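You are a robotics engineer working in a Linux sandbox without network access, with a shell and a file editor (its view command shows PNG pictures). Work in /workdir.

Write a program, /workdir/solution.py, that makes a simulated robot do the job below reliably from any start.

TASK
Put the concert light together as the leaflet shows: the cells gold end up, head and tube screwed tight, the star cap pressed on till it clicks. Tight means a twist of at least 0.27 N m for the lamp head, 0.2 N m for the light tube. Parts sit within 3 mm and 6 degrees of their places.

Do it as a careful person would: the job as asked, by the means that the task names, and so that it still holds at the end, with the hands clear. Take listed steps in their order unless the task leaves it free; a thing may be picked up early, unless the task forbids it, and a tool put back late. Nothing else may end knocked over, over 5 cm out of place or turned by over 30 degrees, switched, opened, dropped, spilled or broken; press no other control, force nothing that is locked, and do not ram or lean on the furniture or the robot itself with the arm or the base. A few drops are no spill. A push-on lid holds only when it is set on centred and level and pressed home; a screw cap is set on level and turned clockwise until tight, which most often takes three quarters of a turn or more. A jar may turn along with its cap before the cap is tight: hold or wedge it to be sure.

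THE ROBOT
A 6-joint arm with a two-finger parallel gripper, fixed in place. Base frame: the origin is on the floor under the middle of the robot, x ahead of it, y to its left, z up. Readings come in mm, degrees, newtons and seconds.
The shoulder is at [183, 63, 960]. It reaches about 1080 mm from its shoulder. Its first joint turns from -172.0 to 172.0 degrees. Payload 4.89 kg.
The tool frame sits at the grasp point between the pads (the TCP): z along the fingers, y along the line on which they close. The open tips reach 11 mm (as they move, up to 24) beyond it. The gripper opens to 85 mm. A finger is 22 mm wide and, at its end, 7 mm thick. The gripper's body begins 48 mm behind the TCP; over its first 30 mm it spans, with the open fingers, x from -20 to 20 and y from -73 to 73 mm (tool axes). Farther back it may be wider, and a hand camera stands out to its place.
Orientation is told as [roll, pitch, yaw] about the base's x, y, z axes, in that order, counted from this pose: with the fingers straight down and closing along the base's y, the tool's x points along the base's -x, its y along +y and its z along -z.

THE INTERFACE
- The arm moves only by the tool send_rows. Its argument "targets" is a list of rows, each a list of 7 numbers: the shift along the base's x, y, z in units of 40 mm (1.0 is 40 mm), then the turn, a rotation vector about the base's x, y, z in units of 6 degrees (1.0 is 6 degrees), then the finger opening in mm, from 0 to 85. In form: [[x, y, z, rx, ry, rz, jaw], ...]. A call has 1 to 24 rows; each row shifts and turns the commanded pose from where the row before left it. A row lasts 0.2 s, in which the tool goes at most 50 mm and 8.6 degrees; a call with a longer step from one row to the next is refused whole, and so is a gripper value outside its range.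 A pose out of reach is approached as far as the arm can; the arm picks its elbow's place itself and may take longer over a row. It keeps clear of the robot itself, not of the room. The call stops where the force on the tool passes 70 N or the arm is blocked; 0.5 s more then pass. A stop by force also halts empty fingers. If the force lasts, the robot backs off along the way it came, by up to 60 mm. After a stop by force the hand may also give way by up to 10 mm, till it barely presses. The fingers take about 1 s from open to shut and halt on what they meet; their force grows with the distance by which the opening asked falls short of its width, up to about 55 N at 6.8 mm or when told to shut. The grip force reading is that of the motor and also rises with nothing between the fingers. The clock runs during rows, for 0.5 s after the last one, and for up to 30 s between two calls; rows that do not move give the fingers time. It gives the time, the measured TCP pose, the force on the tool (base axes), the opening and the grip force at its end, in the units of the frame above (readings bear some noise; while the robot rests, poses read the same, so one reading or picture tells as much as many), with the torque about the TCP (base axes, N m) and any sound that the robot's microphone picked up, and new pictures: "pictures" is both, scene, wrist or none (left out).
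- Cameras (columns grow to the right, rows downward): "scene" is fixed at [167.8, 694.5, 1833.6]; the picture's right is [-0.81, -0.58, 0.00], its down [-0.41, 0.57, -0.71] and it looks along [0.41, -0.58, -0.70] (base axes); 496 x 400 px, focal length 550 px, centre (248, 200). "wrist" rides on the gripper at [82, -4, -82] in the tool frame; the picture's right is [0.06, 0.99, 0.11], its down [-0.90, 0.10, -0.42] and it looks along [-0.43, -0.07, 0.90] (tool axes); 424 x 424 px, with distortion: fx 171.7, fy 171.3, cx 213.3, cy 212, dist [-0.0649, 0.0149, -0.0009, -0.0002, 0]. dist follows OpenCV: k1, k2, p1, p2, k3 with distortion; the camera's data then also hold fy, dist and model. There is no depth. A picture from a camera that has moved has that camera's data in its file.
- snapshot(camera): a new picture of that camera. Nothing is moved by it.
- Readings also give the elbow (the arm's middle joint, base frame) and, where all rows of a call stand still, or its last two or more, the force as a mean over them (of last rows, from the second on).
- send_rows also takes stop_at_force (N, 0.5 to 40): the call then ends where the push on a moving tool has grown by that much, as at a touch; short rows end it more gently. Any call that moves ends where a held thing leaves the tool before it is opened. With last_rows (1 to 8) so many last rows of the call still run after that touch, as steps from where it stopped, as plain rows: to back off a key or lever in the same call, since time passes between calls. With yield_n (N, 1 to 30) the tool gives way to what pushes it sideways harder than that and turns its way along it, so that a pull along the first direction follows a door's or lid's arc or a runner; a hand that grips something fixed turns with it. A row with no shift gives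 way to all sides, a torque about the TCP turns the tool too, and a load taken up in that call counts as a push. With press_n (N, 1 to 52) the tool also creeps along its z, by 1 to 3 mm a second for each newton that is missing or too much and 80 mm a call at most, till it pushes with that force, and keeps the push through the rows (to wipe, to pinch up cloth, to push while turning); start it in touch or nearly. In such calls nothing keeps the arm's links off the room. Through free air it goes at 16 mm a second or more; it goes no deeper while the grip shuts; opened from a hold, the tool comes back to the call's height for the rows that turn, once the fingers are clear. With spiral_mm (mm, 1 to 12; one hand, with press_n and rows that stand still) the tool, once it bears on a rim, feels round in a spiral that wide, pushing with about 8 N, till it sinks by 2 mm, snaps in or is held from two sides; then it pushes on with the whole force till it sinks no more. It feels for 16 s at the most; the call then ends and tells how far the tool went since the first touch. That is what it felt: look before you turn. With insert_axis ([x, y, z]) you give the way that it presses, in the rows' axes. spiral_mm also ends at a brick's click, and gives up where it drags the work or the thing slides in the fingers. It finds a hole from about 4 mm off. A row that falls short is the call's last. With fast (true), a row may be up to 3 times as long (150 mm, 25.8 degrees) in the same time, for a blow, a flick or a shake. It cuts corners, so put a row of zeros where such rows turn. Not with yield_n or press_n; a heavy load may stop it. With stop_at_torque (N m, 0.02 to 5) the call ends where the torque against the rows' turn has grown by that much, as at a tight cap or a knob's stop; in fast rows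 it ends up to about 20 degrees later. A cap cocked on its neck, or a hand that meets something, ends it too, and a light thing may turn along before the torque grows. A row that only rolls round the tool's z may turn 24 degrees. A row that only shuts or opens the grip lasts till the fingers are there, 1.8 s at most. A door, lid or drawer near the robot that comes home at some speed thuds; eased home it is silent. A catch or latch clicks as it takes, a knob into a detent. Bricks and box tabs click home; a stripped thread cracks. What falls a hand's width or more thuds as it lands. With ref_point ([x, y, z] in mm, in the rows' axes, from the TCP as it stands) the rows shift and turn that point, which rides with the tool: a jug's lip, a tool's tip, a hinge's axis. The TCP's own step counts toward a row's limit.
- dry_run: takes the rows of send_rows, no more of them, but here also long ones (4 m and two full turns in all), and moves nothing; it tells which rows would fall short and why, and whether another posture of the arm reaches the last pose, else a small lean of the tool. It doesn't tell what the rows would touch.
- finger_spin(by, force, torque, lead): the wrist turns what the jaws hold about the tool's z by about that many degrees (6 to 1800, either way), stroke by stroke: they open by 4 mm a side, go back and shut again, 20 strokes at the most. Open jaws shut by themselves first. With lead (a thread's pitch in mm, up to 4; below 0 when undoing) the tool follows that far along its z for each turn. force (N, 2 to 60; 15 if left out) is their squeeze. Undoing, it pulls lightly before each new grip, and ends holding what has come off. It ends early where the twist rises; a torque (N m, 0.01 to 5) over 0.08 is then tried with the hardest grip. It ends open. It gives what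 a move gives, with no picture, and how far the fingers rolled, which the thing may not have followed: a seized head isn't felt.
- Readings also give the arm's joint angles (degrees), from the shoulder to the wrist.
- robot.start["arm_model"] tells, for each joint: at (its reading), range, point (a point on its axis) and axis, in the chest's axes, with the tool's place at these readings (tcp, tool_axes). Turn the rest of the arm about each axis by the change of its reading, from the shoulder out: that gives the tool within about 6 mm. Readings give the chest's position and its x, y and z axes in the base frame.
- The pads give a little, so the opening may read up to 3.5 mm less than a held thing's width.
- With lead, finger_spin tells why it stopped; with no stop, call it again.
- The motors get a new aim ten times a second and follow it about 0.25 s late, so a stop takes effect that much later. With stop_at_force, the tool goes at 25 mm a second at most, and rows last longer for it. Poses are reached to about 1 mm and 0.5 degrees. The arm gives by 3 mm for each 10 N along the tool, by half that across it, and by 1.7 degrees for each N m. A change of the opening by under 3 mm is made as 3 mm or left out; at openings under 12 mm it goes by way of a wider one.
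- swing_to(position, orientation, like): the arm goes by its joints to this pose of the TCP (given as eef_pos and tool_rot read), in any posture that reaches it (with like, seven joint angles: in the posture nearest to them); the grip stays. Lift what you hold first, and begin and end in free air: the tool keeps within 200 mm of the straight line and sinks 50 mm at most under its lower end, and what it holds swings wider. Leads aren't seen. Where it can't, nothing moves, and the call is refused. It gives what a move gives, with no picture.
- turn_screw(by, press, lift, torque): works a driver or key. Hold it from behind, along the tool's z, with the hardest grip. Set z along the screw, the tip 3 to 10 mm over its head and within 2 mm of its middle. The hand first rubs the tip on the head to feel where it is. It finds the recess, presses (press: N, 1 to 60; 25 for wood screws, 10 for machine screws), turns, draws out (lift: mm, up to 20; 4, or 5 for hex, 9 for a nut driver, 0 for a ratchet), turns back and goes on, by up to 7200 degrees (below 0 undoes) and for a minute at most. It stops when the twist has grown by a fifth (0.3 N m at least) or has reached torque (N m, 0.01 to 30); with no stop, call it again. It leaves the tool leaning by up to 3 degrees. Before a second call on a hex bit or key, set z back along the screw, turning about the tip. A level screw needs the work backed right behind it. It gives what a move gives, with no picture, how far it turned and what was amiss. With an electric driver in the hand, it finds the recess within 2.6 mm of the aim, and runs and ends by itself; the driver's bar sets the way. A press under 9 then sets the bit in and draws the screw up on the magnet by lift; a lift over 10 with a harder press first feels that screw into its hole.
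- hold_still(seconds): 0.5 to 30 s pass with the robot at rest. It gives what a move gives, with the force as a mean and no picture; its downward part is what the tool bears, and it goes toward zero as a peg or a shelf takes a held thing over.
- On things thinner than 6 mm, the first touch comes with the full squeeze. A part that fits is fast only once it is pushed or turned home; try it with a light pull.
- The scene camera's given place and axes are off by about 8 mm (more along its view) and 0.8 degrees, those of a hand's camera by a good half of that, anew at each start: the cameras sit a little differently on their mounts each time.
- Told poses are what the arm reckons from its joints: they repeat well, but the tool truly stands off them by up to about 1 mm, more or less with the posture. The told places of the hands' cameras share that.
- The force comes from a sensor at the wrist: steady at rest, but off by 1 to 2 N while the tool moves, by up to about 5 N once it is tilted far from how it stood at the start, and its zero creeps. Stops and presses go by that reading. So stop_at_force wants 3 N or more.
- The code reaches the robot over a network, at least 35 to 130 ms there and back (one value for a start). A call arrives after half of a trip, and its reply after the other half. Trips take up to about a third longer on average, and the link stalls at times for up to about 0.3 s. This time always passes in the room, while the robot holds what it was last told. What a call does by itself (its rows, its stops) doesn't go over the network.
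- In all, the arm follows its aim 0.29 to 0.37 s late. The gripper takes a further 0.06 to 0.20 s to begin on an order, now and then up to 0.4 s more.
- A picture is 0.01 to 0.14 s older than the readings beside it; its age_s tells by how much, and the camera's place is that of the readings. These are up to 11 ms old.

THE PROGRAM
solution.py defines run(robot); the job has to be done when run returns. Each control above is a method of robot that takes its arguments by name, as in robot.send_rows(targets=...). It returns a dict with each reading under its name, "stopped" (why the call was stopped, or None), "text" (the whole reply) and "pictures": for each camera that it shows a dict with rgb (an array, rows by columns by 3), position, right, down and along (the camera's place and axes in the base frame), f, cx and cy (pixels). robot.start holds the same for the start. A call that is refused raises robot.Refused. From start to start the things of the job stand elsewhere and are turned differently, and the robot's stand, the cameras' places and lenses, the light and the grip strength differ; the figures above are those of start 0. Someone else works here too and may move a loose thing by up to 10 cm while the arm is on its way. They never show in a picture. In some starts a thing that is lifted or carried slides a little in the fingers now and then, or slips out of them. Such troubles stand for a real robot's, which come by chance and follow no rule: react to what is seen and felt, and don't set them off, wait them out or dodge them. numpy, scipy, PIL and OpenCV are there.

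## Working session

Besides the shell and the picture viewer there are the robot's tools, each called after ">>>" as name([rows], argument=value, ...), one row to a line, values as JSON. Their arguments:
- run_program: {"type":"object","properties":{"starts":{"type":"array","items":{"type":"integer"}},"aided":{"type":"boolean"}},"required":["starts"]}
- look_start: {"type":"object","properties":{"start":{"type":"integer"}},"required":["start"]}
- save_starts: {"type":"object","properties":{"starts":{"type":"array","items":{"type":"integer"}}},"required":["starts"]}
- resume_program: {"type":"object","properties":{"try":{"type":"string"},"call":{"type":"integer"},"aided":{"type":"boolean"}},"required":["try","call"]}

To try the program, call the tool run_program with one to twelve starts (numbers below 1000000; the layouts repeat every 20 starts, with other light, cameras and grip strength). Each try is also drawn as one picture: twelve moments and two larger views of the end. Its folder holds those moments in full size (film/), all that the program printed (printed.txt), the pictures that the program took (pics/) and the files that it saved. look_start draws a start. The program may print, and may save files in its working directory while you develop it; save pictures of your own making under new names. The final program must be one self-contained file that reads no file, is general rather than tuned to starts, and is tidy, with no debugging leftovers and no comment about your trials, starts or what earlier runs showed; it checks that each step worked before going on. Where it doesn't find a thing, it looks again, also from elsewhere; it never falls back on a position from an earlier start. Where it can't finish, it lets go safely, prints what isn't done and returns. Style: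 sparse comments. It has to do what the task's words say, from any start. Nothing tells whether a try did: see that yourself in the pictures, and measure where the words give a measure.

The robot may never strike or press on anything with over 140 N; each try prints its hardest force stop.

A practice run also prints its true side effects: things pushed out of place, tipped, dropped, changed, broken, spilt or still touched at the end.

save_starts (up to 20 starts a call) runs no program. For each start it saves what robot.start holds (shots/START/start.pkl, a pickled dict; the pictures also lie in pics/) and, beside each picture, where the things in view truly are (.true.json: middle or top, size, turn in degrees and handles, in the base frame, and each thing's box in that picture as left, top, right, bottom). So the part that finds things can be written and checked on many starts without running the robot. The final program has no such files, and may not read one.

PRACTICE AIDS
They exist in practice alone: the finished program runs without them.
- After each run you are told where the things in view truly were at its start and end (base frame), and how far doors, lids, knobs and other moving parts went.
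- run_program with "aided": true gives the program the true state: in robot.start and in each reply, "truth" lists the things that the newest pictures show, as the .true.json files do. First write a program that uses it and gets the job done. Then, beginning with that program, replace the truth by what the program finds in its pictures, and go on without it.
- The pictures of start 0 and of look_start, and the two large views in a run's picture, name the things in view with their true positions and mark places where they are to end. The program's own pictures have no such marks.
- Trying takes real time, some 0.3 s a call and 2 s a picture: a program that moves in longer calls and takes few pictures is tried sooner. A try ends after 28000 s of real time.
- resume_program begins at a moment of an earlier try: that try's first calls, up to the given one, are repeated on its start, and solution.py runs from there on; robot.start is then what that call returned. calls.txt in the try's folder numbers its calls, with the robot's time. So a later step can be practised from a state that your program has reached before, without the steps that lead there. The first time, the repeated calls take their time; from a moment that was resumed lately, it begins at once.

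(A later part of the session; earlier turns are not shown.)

View /workdir/pics/m1.png

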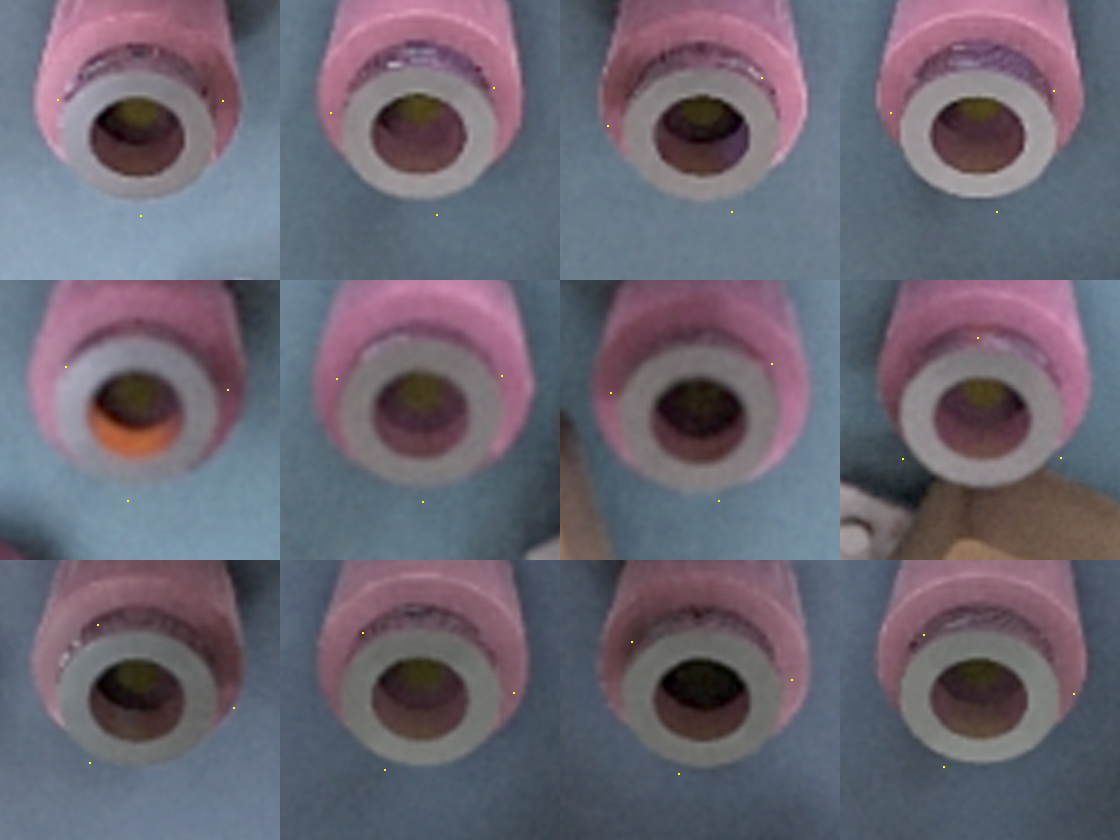

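```bash
cd /workdir && cat build.sh mk.sh && wc -l src/*.py dev/*.py && cat src/a_head.py src/b_arm.py src/c_room.py src/d_part.py
```

```text
#!/bin/bash
# build.sh dev|final
cd /workdir
if [ "$1" = final ]; then cat src/[a-g]_*.py | grep -v '^ *log(' > solution.py; else cat src/[a-g]_*.py $2 dev/hooks.py > solution.py; fi
python -m py_compile solution.py && wc solution.py
#!/bin/bash
cd /workdir; cat dev/x_lib.py - > dev/x.py; ./build.sh dev dev/x.py
    64 src/a_head.py
   115 src/b_arm.py
    76 src/c_room.py
   126 src/d_part.py
   170 src/e_view.py
   216 src/f_sight.py
   371 src/g_job.py
    72 dev/ba0.py
    65 dev/base.py
    13 dev/cal1.py
     5 dev/cal2.py
    33 dev/col1.py
    18 dev/crop.py
    31 dev/dims.py
    18 dev/fing0.py
    15 dev/fing1.py
    26 dev/fing2.py
     9 dev/fing3.py
    38 dev/fing4.py
    31 dev/fing5.py
    97 dev/headtest.py
    51 dev/hooks.py
    29 dev/ih1.py
    20 dev/layouts.py
    43 dev/lib.py
    15 dev/mont.py
   163 dev/old_view_ba.py
    14 dev/sc1.py
   100 dev/stub.py
    15 dev/summ.py
    41 dev/sur1.py
    16 dev/sur2.py
    28 dev/t1.py
    16 dev/t2.py
    21 dev/t3.py
    50 dev/t4.py
    24 dev/t5.py
    21 dev/t6.py
    18 dev/turns.py
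    18 dev/tw1.py
    90 dev/undo.py
     5 dev/v1.py
     9 dev/v2.py
    10 dev/v3.py
     9 dev/v4.py
    12 dev/vis0.py
    98 dev/x.py
    90 dev/x_lib.py
    25 dev/x_t1.py
    28 dev/x_t2.py
    24 dev/z1.py
    15 dev/z2.py
    14 dev/z3.py
    18 dev/z4.py
  2759 total
"""Puts the concert light together: cells, lamp head, glitter rod, light tube, star cap.

Lengths are in mm, angles in degrees. A pose is (x, y, z, lean about x, lean about y, yaw).
"""
from copy import copy
from dataclasses import dataclass, replace
from functools import cached_property
from itertools import product

import cv2
import numpy as np
from numpy.linalg import norm
from scipy.spatial import cKDTree
from scipy.spatial.transform import Rotation

UP = np.array([0.0, 0.0, 1.0])
DOWNWARD = np.diag([-1.0, 1.0, -1.0])


class Setback(Exception):
    """A step went wrong and may be tried again."""


def turn(vector):
    return Rotation.from_rotvec(np.radians(vector)).as_matrix()


def heading(angle):
    angle = np.radians(angle)
    return np.stack([np.cos(angle), np.sin(angle), 0 * angle], -1)


def bearing(vector):
    return np.degrees(np.arctan2(vector[1], vector[0]))


def wrap(angle, near=0.0, period=360.0):
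    return (angle - near + period / 2) % period - period / 2 + near


def unit(vectors):
    return vectors / np.maximum(norm(vectors, axis=-1, keepdims=True), 1e-9)


def pose(point, yaw, pitch=0.0, roll=0.0):
    """A positive pitch raises the camera's side of the hand."""
    lean = pitch * heading(yaw + 90) + roll * heading(yaw)
    return np.array([*point, lean[0], lean[1], yaw], float)


def pose_of(point, R, near_yaw):
    side = np.cross(-UP, R[:, 2])
    lean = unit(side) * np.degrees(np.arctan2(norm(side), -R[2, 2]))
    return np.array([*point, lean[0], lean[1], wrap(bearing(-turn(-lean) @ R[:, 0]), near_yaw)])


def axes(q):
    return turn([q[3], q[4], 0]) @ turn(UP * q[5]) @ DOWNWARD


def shifted(q, shift=(0, 0, 0), yaw=0.0):
    return q + np.array([*shift, 0, 0, yaw])


class Arm:
    """Straight moves, touches and the arm's kinematics."""

    def __init__(self, robot):
        self.robot = robot
        self.model = {k: np.array(v, float) for k, v in robot.start["arm_model"].items()}
        self.chest = np.array(robot.start["chest position"], float)
        self.jaw = min(85.0, robot.start["opening"])
        self.clicks = 0
        self.read(robot.start)

    def read(self, reply):
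        self.stopped, self.opening = reply.get("stopped"), reply["opening"]
        self.clicks += any(line.startswith("heard") and ("snap" in line or "click" in line) for line in reply["text"].splitlines())
        self.force, self.torque, self.joints, self.p = (
            np.array(reply[k], float) for k in ("contact_force", "torque", "joint angles", "eef_pos"))
        self.R = Rotation.from_euler("xyz", reply["tool_rot"], degrees=True).as_matrix() @ DOWNWARD
        self.q = pose_of(self.p, self.R, self.joints[0] - self.joints[6])

    def send(self, steps, **options):
        rows = [[float(v) for v in (*np.divide(s[:3], 40), *np.divide(s[3:], 6), self.jaw)] for s in steps]
        for i in range(0, len(rows), 24):
            self.read(self.robot.send_rows(targets=rows[i:i + 24], **options))
            if self.stopped:
                break
        return self.stopped

    def follow(self, path, rest=1, **options):
        path = [self.q, *path]
        steps = [np.r_[b[:3] - a[:3], Rotation.from_matrix(axes(b) @ axes(a).T).as_rotvec(degrees=True)]
                 for a, b in zip(path, path[1:])]
        return self.send(steps + [np.zeros(6)] * rest, **options)

    def move(self, goal, step=40.0, **options):
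        way = goal - self.q
        n = int(max(norm(way[:3]) / step, (norm(way[3:5]) + abs(way[5])) / 8)) + 1
        return self.follow(np.linspace(self.q, goal, n + 1)[1:], **options)

    def settle(self, goal, within=0.25):
        """The arm stops a little differently each time, so it comes in anew until it stands close enough."""
        for k in range(1, 9):
            error = goal - self.q
            if norm(error[:2]) < within + 0.015 * k and abs(error[2]) < 0.8 and norm(error[3:5]) < 0.45:
                break
            aim = self.q + error / (1 if norm(error[:3]) > 1.2 else k)
            self.follow([shifted(aim, UP * 2 + heading(130.0 * k), 2), aim], rest=2)

    def lower(self, depth, step=2.5, force=5):
        n = int(depth / step) + 1
        return self.send([np.r_[-UP * depth / n, 0, 0, 0]] * n + [np.zeros(6)], stop_at_force=force)

    def lift(self, height, step=20.0):
        n = int(height / step) + 1
        return self.send([np.r_[UP * height / n, 0, 0, 0]] * n + [np.zeros(6)])

    def roll(self, angle, rate=20.0, **options):
        """Turns about the tool's own axis, clockwise from above where the angle is positive."""
        n = max(1, int(np.ceil(abs(angle) / rate)))
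        return self.send([np.r_[0, 0, 0, self.R[:, 2] * angle / n]] * n, **options)

    def grip(self, jaw):
        self.jaw = float(np.clip(jaw, 0, 85))
        self.send([np.zeros(6)])

    def press(self, force, rows=6, **options):
        return self.send([np.zeros(6)] * rows, press_n=force, **options)

    def feel(self, readings=3):
        """Force and torque, each as a mean."""
        felt = []
        for _ in range(readings):
            self.read(self.robot.hold_still(seconds=0.5))
            felt.append([self.force, self.torque])
        return np.mean(felt, axis=0)

    def ease(self, zero):
        """Backs off by the arm's own give until it hardly pushes any more."""
        for _ in range(4):
            push = (self.force - zero) @ self.R
            if norm(push) < 4:
                break
            self.send([np.r_[self.R @ (push * [0.15, 0.15, 0.33]), 0, 0, 0], np.zeros(6)])

    def square(self, point):
        """The yaw that puts the last joint in the middle of its range."""
        way = (point[:3] - self.chest - self.model["point"][0])[:2]
        offset = (self.model["tcp"] - self.model["point"][0]) @ self.model["axis"][1]
        return bearing(way) - np.degrees(np.arcsin(min(1.0, offset / norm(way))))

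    def chain(self, joints):
        R, t, points, spindles = np.eye(3), self.chest, [], []
        for point, axis, angle in zip(self.model["point"], self.model["axis"], joints - self.model["at"]):
            points.append(R @ point + t)
            spindles.append(R @ axis)
            R = R @ turn(axis * angle)
            t = points[-1] - R @ point
        return np.array(points), np.array(spindles), R @ self.model["tcp"] + t, R @ self.model["tool_axes"].T

    def posture(self, q):
        """The joints' places at a pose and the least room left in their ranges, or None if out of reach."""
        first = self.square(q)
        joints = np.array([first, 10, 0, 105, 115, 90, first - q[5]])
        for _ in range(30):
            points, spindles, p, R = self.chain(joints)
            error = np.r_[(q[:3] - p) / 300, Rotation.from_matrix(axes(q) @ R.T).as_rotvec()]
            if norm(error) < 0.003:
                room = np.minimum(joints - self.model["range"][:, 0], self.model["range"][:, 1] - joints)
                room[2] = 70 - abs(joints[5] - 90)
                return points, room.min()
            J = np.r_[np.cross(spindles, p - points).T / 300, spindles.T]
            change = np.degrees(J.T @ np.linalg.solve(J @ J.T + 1e-3 * np.eye(6), error))
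            joints = joints + change * min(1.0, 20 / np.abs(change).max())
        return None


def reach_of_tips(opening):
    return float(np.interp(opening, [0, 20, 40, 60, 85], [23.5, 23.2, 21.8, 18.5, 11]))


def hand_boxes(opening):
    """The least and greatest corners, in tool axes, of the fingers, their links, the palm, wrist and camera."""
    half, tip = opening / 2, reach_of_tips(opening)
    finger = [(-11, 11, half, half + 8, tip - 16, tip), (-13, 13, half, half + 17, tip - 38, tip - 16),
              (-20, 20, half, half + 34, -48, tip - 38)]
    boxes = np.array(finger + [(a, b, -d, -c, e, f) for a, b, c, d, e, f in finger]
                     + [(-20, 20, -73, 73, -80, -44), (-62, 42, -45, 45, -200, -72), (40, 112, -28, 28, -125, -64)])
    return boxes[:, 0::2], boxes[:, 1::2]


class Room:
    """What stands on the table, as points that the hand and arm keep away from."""

    def __init__(self, arm):
        self.arm = arm
        self.table = 0.0
        self.fixtures = {"floor": np.zeros((1, 3))}
        self.parts = {}

    def cloud(self, ignore=()):
        return np.concatenate([*self.fixtures.values(), *(p.hull for name, p in self.parts.items() if name not in ignore)])

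    def clearance(self, q, opening, ignore=(), load=None):
        R, (low, high) = axes(q), hand_boxes(opening)
        cloud = self.cloud(ignore)
        local = (cloud - q[:3]) @ R
        local = local[norm(local + [0, 0, 80], axis=1) < 200, None]
        gaps = [norm(np.maximum(0, np.maximum(low - local, local - high)), axis=2).min(initial=60),
                q[2] + np.minimum(low * R[2], high * R[2]).sum(1)[6:].min() - self.table]
        posture = self.arm.posture(q)
        if posture is None or posture[1] < 3:
            return -1.0
        elbow, wrist, offset = posture[0][3:6]
        centre = q[:3] - 242 * R[:, 2]
        links = np.concatenate([np.linspace(elbow, wrist, 10), np.linspace(wrist, offset, 4),
                                np.linspace(offset, centre, 4)])
        tree = cKDTree(cloud)
        gaps += [tree.query(links)[0].min() - 62, links[:, 2].min() - 62 - self.table]
        if load is not None:
            load = load @ R.T + q[:3]
            gaps += [tree.query(load)[0].min(), load[:, 2].min() - self.table]
        return min(gaps)

    def lowest(self, poses, opening, gap, load=None):
        """By how much these poses have to be raised for all of them to keep that gap."""
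        for rise in range(0, 400, 10):
            if all(self.clearance(shifted(q, UP * rise), opening, (), load) >= gap for q in poses):
                return rise
        raise Setback("found no free way for the arm")

    def travel(self, goal, jaw=None, load=None):
        """Goes up, across on the lowest free slope, and down to a pose."""
        arm = self.arm
        jaw = arm.jaw if jaw is None else jaw
        way = goal - arm.q
        share = np.linspace(0, 1, int(norm(way[:2]) / 20 + norm(way[3:]) / 12) + 2)
        path = arm.q + share[:, None] * way
        path[1:-1, 2] = np.maximum(path[1:-1, 2], self.table + 85)
        floor = path[:, 2] + [self.lowest([q], max(jaw, arm.opening), 14, load) for q in path]
        starts = floor[0] + np.arange(0, 400, 10)
        ends = np.max((floor[1:] - np.outer(starts, 1 - share[1:])) / share[1:], axis=1)
        k = np.argmin(starts + ends + 0.5 * abs(starts - ends))
        start, end = path[0], path[-1]
        start[2], end[2] = starts[k], ends[k]
        legs = [start] * bool(start[2] > arm.p[2] + 3) + [end] + [goal] * bool(end[2] > goal[2] + 0.5)
        for leg in legs:
            if leg is end:
                arm.jaw = jaw
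            if arm.move(leg, step=40 if load is None else 30):
                raise Setback(f"the arm was stopped on its way ({arm.stopped})")


# At scale 1, from the foot up: where each section ends, its radius and its colour.
SECTIONS = {"cell": [(32.7, 5.05, "green"), (43.0, 5.05, "gold")],
            "rod": [(95.0, 7.7, "purple")],
            "head": [(34.0, 18.85, "pink"), (44.0, 13.5, "grey")],
            "tube": [(16.2, 16.8, "grey"), (108.0, 16.8, "lilac")],
            "cap": [(6.2, 13.3, "pink"), (17.5, 16.7, "pink")],
            "grip": [(79.6, 16.5, "grey"), (90.0, 15.6, "black")]}
# The holes in a part's top: how many, how far off its axis, and their radius.
HOLES = {"grip": (3, 7.5, 5.35), "head": (1, 0.0, 8.2), "tube": (1, 0.0, 14.2)}


@dataclass
class Part:
    kind: str
    foot: np.ndarray
    axis: np.ndarray
    scale: float
    spin: float = 0.0
    sunk: float = 0.0

    @property
    def sections(self):
        ends = [0.0] + [s[0] * self.scale for s in SECTIONS[self.kind]]
        return [(a, b, s[1] * self.scale, s[2]) for a, b, s in zip(ends, ends[1:], SECTIONS[self.kind])]

    @property
    def length(self):
        return self.sections[-1][1]

    @property
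    def radius(self):
        return max(s[2] for s in self.sections)

    @property
    def top(self):
        return self.foot + self.axis * self.length

    @property
    def middle(self):
        return self.foot + self.axis * self.length / 2

    @property
    def lying(self):
        return abs(self.axis[2]) < 0.5

    @property
    def upright(self):
        return self.axis[2] > 0.5

    def around(self, angles):
        u = unit(np.cross(UP if self.lying else [0, 1, 0], self.axis))
        return heading(angles)[..., :2] @ [u, np.cross(self.axis, u)]

    def holes(self):
        count, off, _ = HOLES.get(self.kind, (0, 0, 0))
        return self.top + self.around(self.spin + 120.0 * np.arange(count)) * off * self.scale

    @cached_property
    def hull(self):
        ring = self.around(np.arange(0, 360, 20)) * self.radius
        return (np.linspace(self.foot, self.top, int(self.length / 7) + 2)[:, None] + ring).reshape(-1, 3)

    def overlaps(self, other):
        own, others = (np.linspace(p.foot, p.top, 9)[2:-2, :2] for p in (self, other))
        return norm(own[:, None] - others, axis=2).min() < 0.7 * (self.radius + other.radius)

    def moved(self, shift):
        return replace(self, foot=self.foot + shift)

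    def carried(self, R, p):
        return replace(self, foot=R @ self.foot + p, axis=R @ self.axis)

    def varied(self, change):
        """Shifted, tilted about its middle, spun and scaled."""
        axis, scale = turn(change[3:6]) @ self.axis, self.scale + change[7]
        foot = self.middle + change[:3] - axis * self.length / 2 * scale / self.scale
        return replace(self, foot=foot, axis=axis, scale=scale, spin=self.spin + change[6])

    def outline(self, eye):
        """Points on the rims and flanks as seen from there, and the way that the edge runs at each."""
        off = np.cross(self.axis, np.cross(eye - self.foot, self.axis))
        rims = [(centre, HOLES[self.kind][2] * self.scale) for centre in self.holes()]
        points, ways = [], []
        for a, b, radius, _ in self.sections:
            rims += [(self.foot + self.axis * h, radius) for h in (a, b)]
            near = min(0.9, radius / norm(off))
            heights = np.linspace(a, b, int((b - a) / self.scale / 2.5 + 2.1))[1:-1, None]
            for side in (-1, 1):
                out = near * unit(off) + side * np.sqrt(1 - near ** 2) * np.cross(self.axis, unit(off))
                points.append(self.foot + radius * out + heights * self.axis)
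                ways.append(self.axis + 0 * heights)
        for centre, radius in rims:
            out = self.around(np.linspace(0, 360, int(2 * radius / self.scale + 10.15), endpoint=False))
            points.append(centre + radius * out)
            ways.append(np.cross(self.axis, out))
        return np.concatenate(points), np.concatenate(ways)

    def covers(self, points, eye, margin):
        """For each section, which of the points it hides from the eye."""
        start, way = points - self.foot, unit(eye - points)
        height, climb = start @ self.axis, way @ self.axis + 1e-9
        start, way = start - np.outer(height, self.axis), way - np.outer(climb, self.axis)
        nearest = -(start * way).sum(1) / ((way * way).sum(1) + 1e-9)
        hidden = []
        for a, b, radius, _ in self.sections:
            low, high = np.sort([(max(a, self.sunk) - height) / climb, (b - height) / climb], axis=0)
            t = np.clip(nearest, np.maximum(low, 0), high)
            hidden.append((b > self.sunk) & (high > 0.3) & (norm(start + t[:, None] * way, axis=1) < radius + margin))
        return np.array(hidden)

    def patches(self, eye):
        """Points across the part's picture and just round it, each with the section that shows there, or -1."""
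        way = unit(self.middle - eye)
        across = unit(np.cross(way, self.axis))
        wide, long, step = self.radius + 6, self.radius + self.length / 2 + 6, np.sqrt(self.radius * self.length) / 8
        grid = np.mgrid[-wide:wide:step, -long:long:step].reshape(2, -1).T
        points = self.middle + grid @ [across, np.cross(way, across)]
        behind = eye + 3 * (points - eye)
        inside = self.covers(behind, eye, -0.8)
        farness = [abs((a + b) / 2 - (eye - self.foot) @ self.axis) for a, b, _, _ in self.sections]
        section = np.where(inside.any(0), np.where(inside.T, farness, np.inf).argmin(1), -1)
        gap = cKDTree(grid[section >= 0]).query(grid)[0]
        kept = (gap == 0) | (abs(gap - 3 - step) <= step / 2)
        return points[kept], section[kept]
```

```bash
cd /workdir && cat src/g_job.py
```

```text
# At scale 1: how far above a part's foot the fingertips go, when it stands and when it lies.
TIPS = {"cell": (27.0, 30.0), "head": (9.0, 12.0), "rod": (70.0, 60.0), "tube": (76.0, 66.0), "cap": (7.5, 9.0)}
# What a part goes onto, and at scale 1 how deep: when it is let go, and in the end.
SEATS = {"cell": ("grip", 11.0, 31.4), "head": ("grip", 8.0, 12.0), "rod": ("head", 10.0, 10.3),
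         "tube": ("head", 6.0, 10.0), "cap": ("tube", 5.0, 6.2)}
# The twist to be felt, in N m, with a margin for the sensor's noise.
TWISTS = {"head": 0.42, "tube": 0.36}


class Hand:
    """Takes parts up and sets them down."""

    def __init__(self, arm, room, sight):
        self.arm, self.room, self.sight = arm, room, sight
        self.held = None

    def grasp(self, part, tips, yaw, pitch=0.0, roll=0.0):
        """The pose that has the shut fingertips at that point, rolled round the part's axis."""
        spin, R = turn(part.axis * roll), axes(pose(tips, yaw, pitch))
        point = part.foot + spin @ (tips - reach_of_tips(2 * part.radius) * R[:, 2] - part.foot)
        return pose_of(point, spin @ R, self.arm.square(point))

    def top_grasps(self, part, pitch=0.0):
        tips = part.foot + part.axis * (TIPS[part.kind][0] * part.scale + 11 * abs(heading(pitch)[1]))
        for offset in range(-150, 151, 30 if pitch else 15):
            yield self.grasp(part, tips, self.arm.square(tips) + offset, pitch), pitch, abs(offset) / 40 + abs(pitch) / 5

    def side_grasps(self, part):
        """Grasps for moving a part: the pose, the pitch at which it is then set down, and a cost."""
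        if part.upright:
            for pitch in (-12.0, -22.0, 20.0):
                yield from self.top_grasps(part, pitch)
        elif part.lying:
            for pitch, roll in product((45, 35, 55, -38, -45, 0.1, -0.1), (0, 12, -12, 24, -24)):
                cos, sin, _ = heading(abs(pitch))
                corner = 1 + 11 * sin + (part.radius + 12) * heading(abs(roll))[1]
                along = TIPS[part.kind][1] * part.scale if abs(pitch) > 1 else part.length / 2
                tips = part.foot + part.axis * along + UP * max(corner - part.radius, -9 * cos)
                if corner - 11 * sin < part.radius - 2.5:
                    q = self.grasp(part, tips, bearing(part.axis * pitch), pitch, roll)
                    tilt = 90 * np.sign(round(pitch))
                    yield q, pitch - tilt, abs(roll) / 8 + (abs(pitch - 45) / 10 if tilt else 30)
        else:
            for pitch, yaw in product((45, 52), range(0, 360, 30)):
                tips = part.top + UP * max(1 + 11 * heading(pitch)[1], part.length - 25) - 6 * heading(yaw)
                yield self.grasp(part, tips, yaw, pitch), pitch - 90, 0.0

    def best(self, name, grasps):
        width, options = 2 * self.room.parts[name].radius, []
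        for (q, pitch, cost), spare in product(grasps, (20, 10)):
            gap = self.room.clearance(q, width + spare, [name])
            if gap > 2.5:
                gap = min(gap, *(self.room.clearance(shifted(q, UP * z), width + spare, [name]) for z in (30, 60)))
            if gap > 2.5:
                options.append((min(gap, 14) + spare / 3 - cost, q, width + spare, pitch))
        return [option[1:] for option in sorted(options, key=lambda o: -o[0])]

    def free_place(self, name, held, pitch):
        """A pose that sets the held part down on the table with room all round."""
        room, here = self.room, self.room.parts[name].middle if name in self.room.parts else self.arm.p
        spots = PLAN[::10, ::10][cv2.erode(np.uint8(self.sight.bare), np.ones((51, 51)))[::10, ::10] > 0]
        gaps = cKDTree(room.cloud([name])[:, :2]).query(spots[:, :2])[0]
        costs = norm(spots - here * (1 - UP), axis=1) / 5 - np.minimum(gaps, 130) + np.maximum(abs(norm(spots, axis=1) - 600), 110)
        for spot, offset in product(spots[np.argsort(costs)[:12]], (0, 45, -45, 90, -90, 135, -135)):
            q = pose(spot, self.arm.square(spot) + offset, pitch)
            laid = held.carried(axes(q), 0)
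            q[:3] = np.r_[(spot - laid.middle)[:2], room.table - laid.hull[:, 2].min()]
            if min(room.clearance(shifted(q, UP * z), 2 * held.radius + 30, [name]) for z in (0, 60)) > 2.5:
                return q
        return None

    def ready(self, name):
        """Finds a part, and stands it upright in a free place unless it can be taken from straight above."""
        for _ in range(5):
            part = self.sight.find(name)
            options = self.best(name, self.top_grasps(part)) if part.upright else []
            if options:
                return options[0][:2]
            for q, jaw, pitch in self.best(name, self.side_grasps(part)):
                place = self.free_place(name, part.moved(-q[:3]).carried(axes(q).T, 0), pitch)
                if place is not None:
                    log('rearrange', name, q, jaw, pitch, place)
                    self.pick(name, q, jaw)
                    self.set_down(name, place)
                    break
            else:
                break
        raise Setback(f"there is no room to grasp the {name}")

    def pick(self, name, q, jaw):
        arm, part = self.arm, self.room.parts[name]
        above = part.hull[:, 2].max() + 34 - q[2]
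        self.room.travel(shifted(q, UP * above), jaw)
        if not self.sight.still_there(part):
            raise Setback(f"the {name} has moved")
        if arm.move(q, step=5, stop_at_force=6):
            raise Setback(f"the fingers met something by the {name}")
        arm.settle(q, 0.5)
        if not self.sight.still_there(part):
            raise Setback(f"the {name} has moved")
        arm.grip(2 * part.radius - 7)
        held = self.room.parts.pop(name).moved(-arm.p).carried(arm.R.T, 0)
        self.held = Part(part.kind, held.foot * [1, 0, 1], unit(held.axis * [1, 0, 1]), part.scale)
        log('   gripped', name, arm.opening, 'of', round(2 * part.radius, 1), held.foot, held.axis)
        if not self.holding():
            raise Setback(f"the fingers missed the {name}")
        if arm.lift(30, step=8) or not self.holding():
            raise Setback(f"the {name} could not be lifted ({arm.stopped})")

    def holding(self):
        return self.held is not None and abs(self.arm.opening - 2 * self.held.radius) < 4

    def recheck(self):
        """Looks how the part sits in the fingers, and tells how far it has slid."""
        before, self.held = self.held, self.sight.in_hand(self.held)
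        if not self.holding():
            raise Setback(f"the {before.kind} slipped out of the fingers")
        return self.arm.R @ (self.held.foot - before.foot)

    def set_down(self, name, q):
        arm = self.arm
        self.room.travel(shifted(q, UP * 22), load=self.held.hull)
        zero = arm.feel(1)[0]
        for _ in range(4):
            arm.lower(arm.p[2] - q[2] + 8, force=4)
            if arm.force[2] - zero[2] > 2 or arm.p[2] < q[2] + 1:
                break
        log('   set down', arm.p[2] - q[2], arm.force - zero, arm.stopped)
        arm.ease(zero)
        part = self.held.carried(arm.R, arm.p)
        self.room.parts[name] = replace(part, axis=unit(part.axis * (1 - UP if part.lying else UP)))
        self.release(30)
        arm.move(shifted(arm.q, -60 * arm.R[:, 2]), step=15)

    def release(self, spare):
        self.arm.grip(2 * self.held.radius + spare)
        self.held = None

    def standing(self, foot, yaw):
        """The pose in which the held part stands upright with its foot at that point."""
        q = pose(foot, yaw, np.degrees(np.arctan2(self.held.axis[0], -self.held.axis[2])))
        return shifted(q, -axes(q) @ self.held.foot)

    def insert(self, mouth, depth):
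        """Lowers the held part into its seat. Where it meets the rim, it lifts and tries the likeliest other spot."""
        arm, room, tower = self.arm, self.room, self.sight.tower
        over = max(room.parts[name].top[2] for name in tower) - mouth[2]
        square = arm.square(mouth)
        yaw = max(square + np.arange(-90, 91, 15), key=lambda y: min(
            20, room.clearance(self.standing(mouth - UP * depth, y), 2 * self.held.radius + 16, tower)) - abs(y - square) / 30)
        room.travel(self.standing(mouth + UP * (over + 20), yaw), load=self.held.hull)
        self.recheck()
        if over > 5:
            arm.move(self.standing(mouth + UP * (over + 4), yaw), step=5, stop_at_force=6)
            arm.settle(self.standing(mouth + UP * (over + 4), yaw), 0.6)
        arm.move(self.standing(mouth + UP * 3, yaw), step=5, stop_at_force=6)
        spots = np.mgrid[-3:3.1:0.2, -3:3.1:0.2].reshape(2, -1).T
        belief = (1 + (norm(spots, axis=1) / 0.8) ** 2) ** -2.0
        for attempt in range(24):
            if attempt % 4 == 0:
                self.recheck()
            arm.settle(self.standing(mouth + [*spots[belief.argmax()], 3], yaw))
            offset, start = self.held.carried(arm.R, arm.p).foot - mouth, arm.p[2]
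            zero = arm.feel()
            arm.lower(offset[2] + depth + 3 * (self.held.kind != "cell"))
            sunk = start - arm.p[2] - offset[2]
            log('   sunk', self.held.kind, round(sunk, 1), 'of', round(depth, 1), 'off', offset[:2])
            if sunk > 0.6 * depth:
                return
            arm.send([np.r_[-UP * 2, 0, 0, 0]] * 2)
            force, torque = arm.feel() - zero
            if force[2] < 3:
                arm.lower(depth)
                if start - arm.p[2] - offset[2] > 0.8 * depth:
                    return
            else:
                contact = np.cross(UP, 1000 * torque + np.cross(arm.p - mouth, force))[:2] / force[2]
                log('     felt', force, contact)
                belief *= 1.1 + np.tanh(unit(spots - offset[:2]) @ contact / 8)
            belief *= 1 - 0.95 * np.exp(-(norm(spots - offset[:2], axis=1) / 0.6) ** 4)
            arm.lift(start - arm.p[2])
        raise Setback(f"the {self.held.kind} did not go into its seat")

    def withdraw(self, name):
        """Gets clear after a setback; a part that is still held is first stood on the table."""
        arm = self.arm
        if self.holding():
            arm.lift(max(40, self.room.lowest([arm.q], arm.opening, 10, self.held.hull)), step=8)
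            held = self.held.carried(arm.R, arm.p)
            pitch = np.degrees(np.arctan2(self.held.axis[0], -self.held.axis[2]))
            place = self.free_place(name, self.held, wrap(pitch, 0, 90) if not held.upright else pitch)
            if place is not None:
                return self.set_down(name, place)
        self.held = None
        arm.grip(arm.opening + 12)
        arm.lift(50, step=10)


class Job:
    def __init__(self, robot):
        self.arm = Arm(robot)
        self.room = Room(self.arm)
        self.sight = Sight(self.arm, self.room)
        self.hand = Hand(self.arm, self.room, self.sight)

    def seated(self, name):
        """The part as it sits in the end."""
        kind = name.split()[0]
        base = self.room.parts[SEATS[kind][0]]
        mouth = base.holes()[ORDER.index(name)] if kind == "cell" else base.top
        depth = SEATS[kind][2] * base.scale
        return Part(kind, mouth - base.axis * depth, base.axis, base.scale, sunk=depth * (kind not in TWISTS)), mouth

    def push(self, top, force, proud):
        """Presses on a point with the shut fingertips, and tells how much higher it stays."""
        arm = self.arm
        q = pose(top + UP * reach_of_tips(0), arm.q[5])
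        arm.move(shifted(arm.q, UP * max(0, q[2] + proud + 8 - arm.p[2])), step=10)
        self.room.travel(shifted(q, UP * (proud + 8)))
        arm.grip(0)
        arm.settle(shifted(q, UP * (proud + 8)), 0.7)
        zero = arm.force
        arm.lower(proud + 14)
        log('   touch at', round(arm.p[2] - q[2], 1))
        for _ in range(4):
            height = arm.p[2]
            if height < q[2] - 4:
                break
            arm.press(force, 8)
            if arm.p[2] < q[2] + 2 and force < 50 or arm.p[2] > height - 0.5 and force > 50:
                break
            force = min(52, force + 20)
        height = arm.p[2] - q[2]
        log('   pressed to', round(height, 1), arm.force - zero)
        arm.lift(40)
        return height

    def regrip(self, part, yaw):
        arm = self.arm
        q = pose(part.foot + UP * (TIPS[part.kind][0] * part.scale + 3 + reach_of_tips(2 * part.radius)), yaw)
        arm.grip(2 * part.radius + 16)
        if norm((arm.p - q[:3])[:2]) < 6 and abs(arm.p[2] - q[2]) < 30:
            arm.roll(arm.q[5] - yaw)
        else:
            self.room.travel(pose(part.top + UP * 42, yaw))
            if arm.move(q, step=5, stop_at_force=6):
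                raise Setback(f"the fingers met something by the {part.kind}")
        arm.settle(q, 0.5)
        zero = arm.feel(2)
        arm.grip(0)
        if abs(arm.opening - 2 * part.radius) > 4:
            raise Setback(f"the fingers missed the {part.kind}")
        return zero

    def screw(self, part):
        """Turns a part down its thread, pressing so that the grip stays put in its block."""
        arm, press = self.arm, 22
        for stroke in range(7):
            zero = self.regrip(part, arm.square(part.foot) + 150)
            arm.press(press)
            height = arm.p[2]
            arm.roll(300, 15, press_n=press)
            twist = (zero - arm.feel(2))[1] @ arm.R[:, 2]
            log('   stroke', part.kind, round(height - arm.p[2], 1), 'tw', round(twist, 2), rel(arm, part.kind))
            if height - arm.p[2] > 4:
                press = max(10, press - 6)
            arm.ease(zero[0])
            if stroke > 2 and twist > 0.085:
                break

    def tighten(self, part):
        """The grip turns along in its block, so it is wedged there by a lean while the part is twisted."""
        arm = self.arm
        pivot = np.r_[part.foot[:2], self.room.table + 18]
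        for k, moment in enumerate((1.0, 1.3, 1.6, 1.6, 1.9, 1.9)):
            zero = self.regrip(part, arm.square(part.foot) + 90 - 25 * k)
            home, side, twists = arm.p, heading(arm.q[5] + 70), [0.0]
            for _ in range(4):
                for _ in range(14):
                    wedge = np.cross(arm.p - pivot, zero[0] - arm.force) / 1000 + zero[1] - arm.torque
                    if wedge @ np.cross(UP, side) > moment or norm(arm.q[3:5]) > 10:
                        break
                    arm.send([np.r_[0, 0, 0, np.cross(UP, side) * 0.8], np.zeros(6)], ref_point=list(pivot - arm.p), press_n=12)
                arm.roll(12, 3, press_n=12)
                force, torque = zero - arm.feel()
                twists.append(torque @ arm.R[:, 2])
                log('   tighten', moment, 'lean', round(norm(arm.q[3:5]), 1), 'F', (force @ arm.R).round(), 'tw', round(twists[-1], 2), rel(arm, part.kind))
                if twists[-1] > TWISTS[part.kind] or norm(force) > 35:
                    break
            arm.move(pose(home, arm.q[5]), step=4)
            arm.ease(zero[0])
            if max(twists) > TWISTS[part.kind]:
                arm.grip(2 * part.radius + 20)
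                arm.lift(50)
                return
        raise Setback(f"the {part.kind} did not come tight")

    def fasten(self, part):
        if part.kind in TWISTS:
            self.screw(part)
            self.tighten(part)
        elif part.kind == "cap":
            self.push(part.top, 52, 6)
            if self.arm.clicks == self.clicks:
                raise Setback("the cap did not click")
        elif abs(self.push(part.top, 12, 22 if part.kind == "cell" else 6)) > 3:
            raise Setback(f"the {part.kind} is not down in its seat")

    def confirm(self, name):
        """Looks whether a part sits on the tower, and how far it is from its place."""
        base, parts, tower = SEATS[name.split()[0]][0], self.room.parts, self.sight.tower
        part = self.seated(name)[0]
        seen = self.sight.inspect({name: part} | ({base: parts[base]} if part.kind == "cell" else {}))
        parts.update({key: now for key, now in seen.items() if now})
        if name in tower and not seen[name]:
            tower.remove(name)
            del parts[name]
        elif name not in tower and seen[name]:
            tower.append(name)
        return abs(seen[name].top[2] - part.top[2]) if seen[name] else np.inf

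    def prepare(self, name, again):
        if again or not self.sight.tower:
            self.sight.survey()
        self.hand.ready(name)
        grip = self.sight.inspect({"grip": self.room.parts["grip"]})["grip"]
        if not grip:
            raise Setback("the grip was not seen from close by")
        self.room.parts["grip"] = grip

    def mount(self, name, again):
        if again:
            self.confirm(name)
        else:
            self.clicks = self.arm.clicks
        part, mouth = self.seated(name)
        if name not in self.sight.tower:
            self.hand.pick(name, *self.hand.ready(name))
            self.hand.insert(mouth, SEATS[part.kind][1] * part.scale)
            self.hand.release(6 if part.kind == "cell" else 16)
            self.sight.tower.append(name)
            self.room.parts[name] = part
        self.fasten(part)
        if self.confirm(name) > 2.2:
            raise Setback(f"the {name} does not sit in its place")

    def attempt(self, step, name):
        for k in range(5):
            try:
                if k:
                    self.hand.withdraw(name)
                step(name, k > 0)
                log('DONE', step.__name__, name)
                return True
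            except (Setback, self.arm.robot.Refused) as trouble:
                log('SETBACK', trouble)
                print(f"Setback: {trouble}.")
        return False


def run(robot):
    job = Job(robot)
    left = list(ORDER)
    if job.attempt(job.prepare, "tube"):
        while left and job.attempt(job.mount, left[0]):
            left.pop(0)
    if left:
        job.attempt(lambda name, again: again or job.hand.withdraw(name), left[0])
        print("Not done:", ", ".join(left))
    else:
        print("The concert light is put together.")
```

```bash
cd /workdir && cat dev/hooks.py dev/x_lib.py; ls runs | tail -40
```

```text
# ---- development hooks ----
import pickle as _pk, sys as _sys, time as _time, traceback as _tb
np.set_printoptions(precision=2, suppress=True, linewidth=200)
_LOG = open('log.txt', 'w'); _CALLS = open('moves.txt', 'w')
def log(*a):
    print(f'[{_Spy.n}]', *a, file=_LOG, flush=True)
_NAMES = {'cell': 'slim cell', 'rod': 'glitter rod', 'head': 'lamp head', 'tube': 'light tube', 'cap': 'star cap', 'grip': 'light grip'}
def err(sight, part):
    T = [t for t in _Spy.truth or [] if t['name'] == _NAMES[part.kind]]
    if not T: return ''
    t = min(T, key=lambda t: norm(t['centre'] - part.middle))
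    return 'err %s tilt %d' % ((part.middle - t['centre']).round(1), t['tilt'])
def rel(arm, kind):
    if not _Spy.truth: return ''
    names = {'head': ('lamp head', 'light grip'), 'tube': ('light tube', 'lamp head')}[kind]
    T = {t['name']: t for t in arm.robot._r.snapshot(camera='wrist').get('truth') or []}
    _Spy.n += 1
    if not all(n in T for n in names): return 'rel ?'
    return 'rel %d low %d' % (wrap(T[names[0]]['yaw'] - T[names[1]]['yaw']), T[names[1]]['yaw'])
_MODEL = {'at': [-2.1, 2.77, 0.0, 91.45, 94.26, 90.01, -2.01], 'range': [[-170.0, 170.0], [-95.0, 112.0], [0.0, 0.0], [2.0, 164.0], [-66.0, 273.0], [-170.0, 170.0], [-175.0, 175.0]], 'point': [[60.0, 0.0, 0.0], [65.1, 137.9, 0.0], [65.1, 137.9, 0.0], [80.8, 6.2, 424.5], [471.4, -8.1, 395.7], [476.1, 118.8, 395.7], [576.1, 115.1, 295.7]], 'axis': [[0.0, 0.0, 1.0], [0.0367, 0.9993, 0.0], [0.0, 0.0, 0.0], [0.0367, 0.9993, 0.0], [-0.0367, -0.9993, 0.0], [-0.9993, 0.0367, -0.0008], [0.0008, -0.0002, -1.0]], 'slides': [False, False, False, False, False, False, False], 'tcp': [576.2, 115.1, 153.7], 'tool_axes': [[-1.0, 0.0016, -0.0008], [0.0016, 1.0, -0.0002], [0.0008, -0.0002, -1.0]]}
class _Spy:
    n = 0; truth = None
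    def __init__(s, r):
        s._r = r; s.start = dict(r.start); s.start.setdefault('arm_model', _MODEL); s.Refused = r.Refused; s.last = r.start; s.k = 0
    def __getattr__(s, name):
        f = getattr(s._r, name)
        def call(**kw):
            r = f(**kw); _Spy.n += 1
            st = [fr.name for fr in _tb.extract_stack() if fr.filename == _tb.extract_stack()[-1].filename or True]
            st = [n for n in st[st.index('run') + 2:-1] if n not in ('send', 'look', 'attempt', 'look_from', '<lambda>', '<listcomp>')]
            if 'eef_pos' in r:
                s.last = r
                extra = [l[:90] for l in r['text'].split('\n') if l.split(':')[0] not in ('time', 'eef_pos', 'tool_rot', 'contact_force', 'torque', 'opening', 'grasp_force', 'joint angles', 'elbow', 'chest position', 'chest axes', 'mean force', "joints allow a turn about the tool's z of")]
                print(_Spy.n, '.'.join(st), r['time'], r['eef_pos'], r['tool_rot'], 'F', r['contact_force'], 'T', r['torque'], 'o', r['opening'], extra or '', file=_CALLS, flush=True)
                for l in extra:
                    if l.startswith('heard'): log('   ', l)
            if 'wrist' in (r.get('pictures') or {}):
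                _pk.dump(dict(pic=r['pictures']['wrist'], p=np.array(s.last['eef_pos']), R=Rotation.from_euler('xyz', s.last['tool_rot'], degrees=True).as_matrix() @ DOWNWARD,
                              truth=r.get('truth'), opening=s.last['opening'], stack=st, call=_Spy.n), open(f"{s.k:03d}_{'.'.join(st[:3])}.pkl", 'wb'))
                s.k += 1
                _Spy.truth = r.get('truth')
            return r
        return call
_run = run
def run(robot):
    t = _time.process_time()
    try:
        _run(_Spy(robot))
    finally:
        log('cpu', round(_time.process_time() - t))


def setup(robot, s, kind='head'):
    job = Job(robot); arm = job.arm
    r = Part(kind, UP, UP, s).radius
    foot = arm.p - UP * (TIPS[kind][0] * s + 3 + reach_of_tips(2 * r))
    job.room.table = foot[2] - (82 if kind == 'head' else 116) * s
    part = Part(kind, foot, UP, s)
    arm.grip(55)
    _Spy.truth = robot.snapshot(camera='wrist')['truth']
    log('begin', rel(arm, kind))
    return job, arm, part


def plain(job, part, press, angle, n, rate=10):
    arm = job.arm
    zero = job.regrip(part, arm.square(part.foot) + 150 * np.sign(angle))
    arm.press(press)
    out = []
    for _ in range(n):
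        arm.roll(angle, rate, press_n=press)
        out.append('%.2f z%.1f %s' % ((zero[1] - arm.torque) @ arm.R[:, 2], arm.p[2] % 100, rel(arm, part.kind).replace('rel ', '').replace(' low ', '/')))
    log('plain', press, angle, ' | '.join(out))
    arm.ease(zero[0])


def wedged(job, part, press, angle, n, moment=1.0):
    arm = job.arm
    pivot = np.r_[part.foot[:2], job.room.table + 18]
    zero = job.regrip(part, arm.square(part.foot) + 90)
    home, side = arm.p, heading(arm.q[5] + 70)
    out = []
    for _ in range(n):
        for _ in range(14):
            wedge = np.cross(arm.p - pivot, zero[0] - arm.force) / 1000 + zero[1] - arm.torque
            if wedge @ np.cross(UP, side) > moment or norm(arm.q[3:5]) > 10:
                break
            arm.send([np.r_[0, 0, 0, np.cross(UP, side) * 0.8], np.zeros(6)], ref_point=list(pivot - arm.p), press_n=press)
        arm.roll(angle, 3, press_n=press)
        out.append('%.2f l%.1f %s' % ((zero[1] - arm.torque) @ arm.R[:, 2], norm(arm.q[3:5]), rel(arm, part.kind).replace('rel ', '').replace(' low ', '/')))
    arm.move(pose(home, arm.q[5]), step=4)
    arm.ease(zero[0])
    log('wedged', press, angle, ' | '.join(out), 'after', rel(arm, part.kind))


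def zs(robot):
    T = robot.snapshot(camera='wrist')['truth']
    return [(t['name'][:7], t['centre'], t['foot_top_z'], t['tilt']) for t in T if t['name'] in ('lamp head', 'light grip', 'slim cell')]


def pull(job, part, h=8):
    arm = job.arm
    zero = job.regrip(part, arm.square(part.foot))
    log('before', zs(arm.robot))
    arm.lift(h, 2)
    log('pulled', arm.feel()[0] - zero[0], zs(arm.robot))
    arm.lower(h + 2); arm.ease(zero[0])


def put_head(job):
    part, mouth = job.seated('head')
    job.hand.pick('head', *job.hand.ready('head'))
    job.hand.insert(mouth, SEATS['head'][1] * part.scale)
    job.hand.release(16)
    log('placed', rel(job.arm, 'head'))
    return part


def probe(job, part):
    arm = job.arm
    arm.grip(55); arm.lift(50); arm.roll(arm.q[5] - arm.square(part.foot)); arm.grip(0)
    q = pose(np.r_[630.3, -47.8, part.top[2] + reach_of_tips(0) + 6], arm.square(part.foot))
    arm.settle(q, 0.3); arm.lower(14)
    out = []
    for f in (4, 4, 15, 30, 50, 30, 15, 4):
        arm.press(f, 10); out.append('%.0f:%.1f' % (arm.force[2], arm.p[2]))
    log('probe', ' '.join(out), rel(arm, part.kind))
    arm.lift(20)


def rock(job, part, press, angles, rate=10):
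    arm = job.arm
    zero = job.regrip(part, arm.square(part.foot) + 120)
    arm.press(press)
    out = []
    for angle in angles:
        arm.roll(angle, rate, press_n=press)
        out.append('%d: %.2f %s' % (angle, (zero[1] - arm.torque) @ arm.R[:, 2], rel(arm, part.kind).replace('rel ', '').split(' low ')[0]))
    log('rock', press, ' | '.join(out), 'z', arm.p[2])
    arm.ease(zero[0])
043_start17
043_start18
043_start19
043_start2
043_start4
043_start7
044_start1
044_start12
044_start4
044_start7
045_start6
046_start6
047_start13
047_start15
048_start6
049_start6
050_start6
051_start18
052_start14
052_start19
053_start14
054_start1
055_start1
056_start1
057_start14
058_start14
059_start14
059_start6
060_start14
060_start6
061_start14
062_start14
063_start14
064_start14
065_start1
066_start14
067_start14
068_start1
069_start7
070_start14
```

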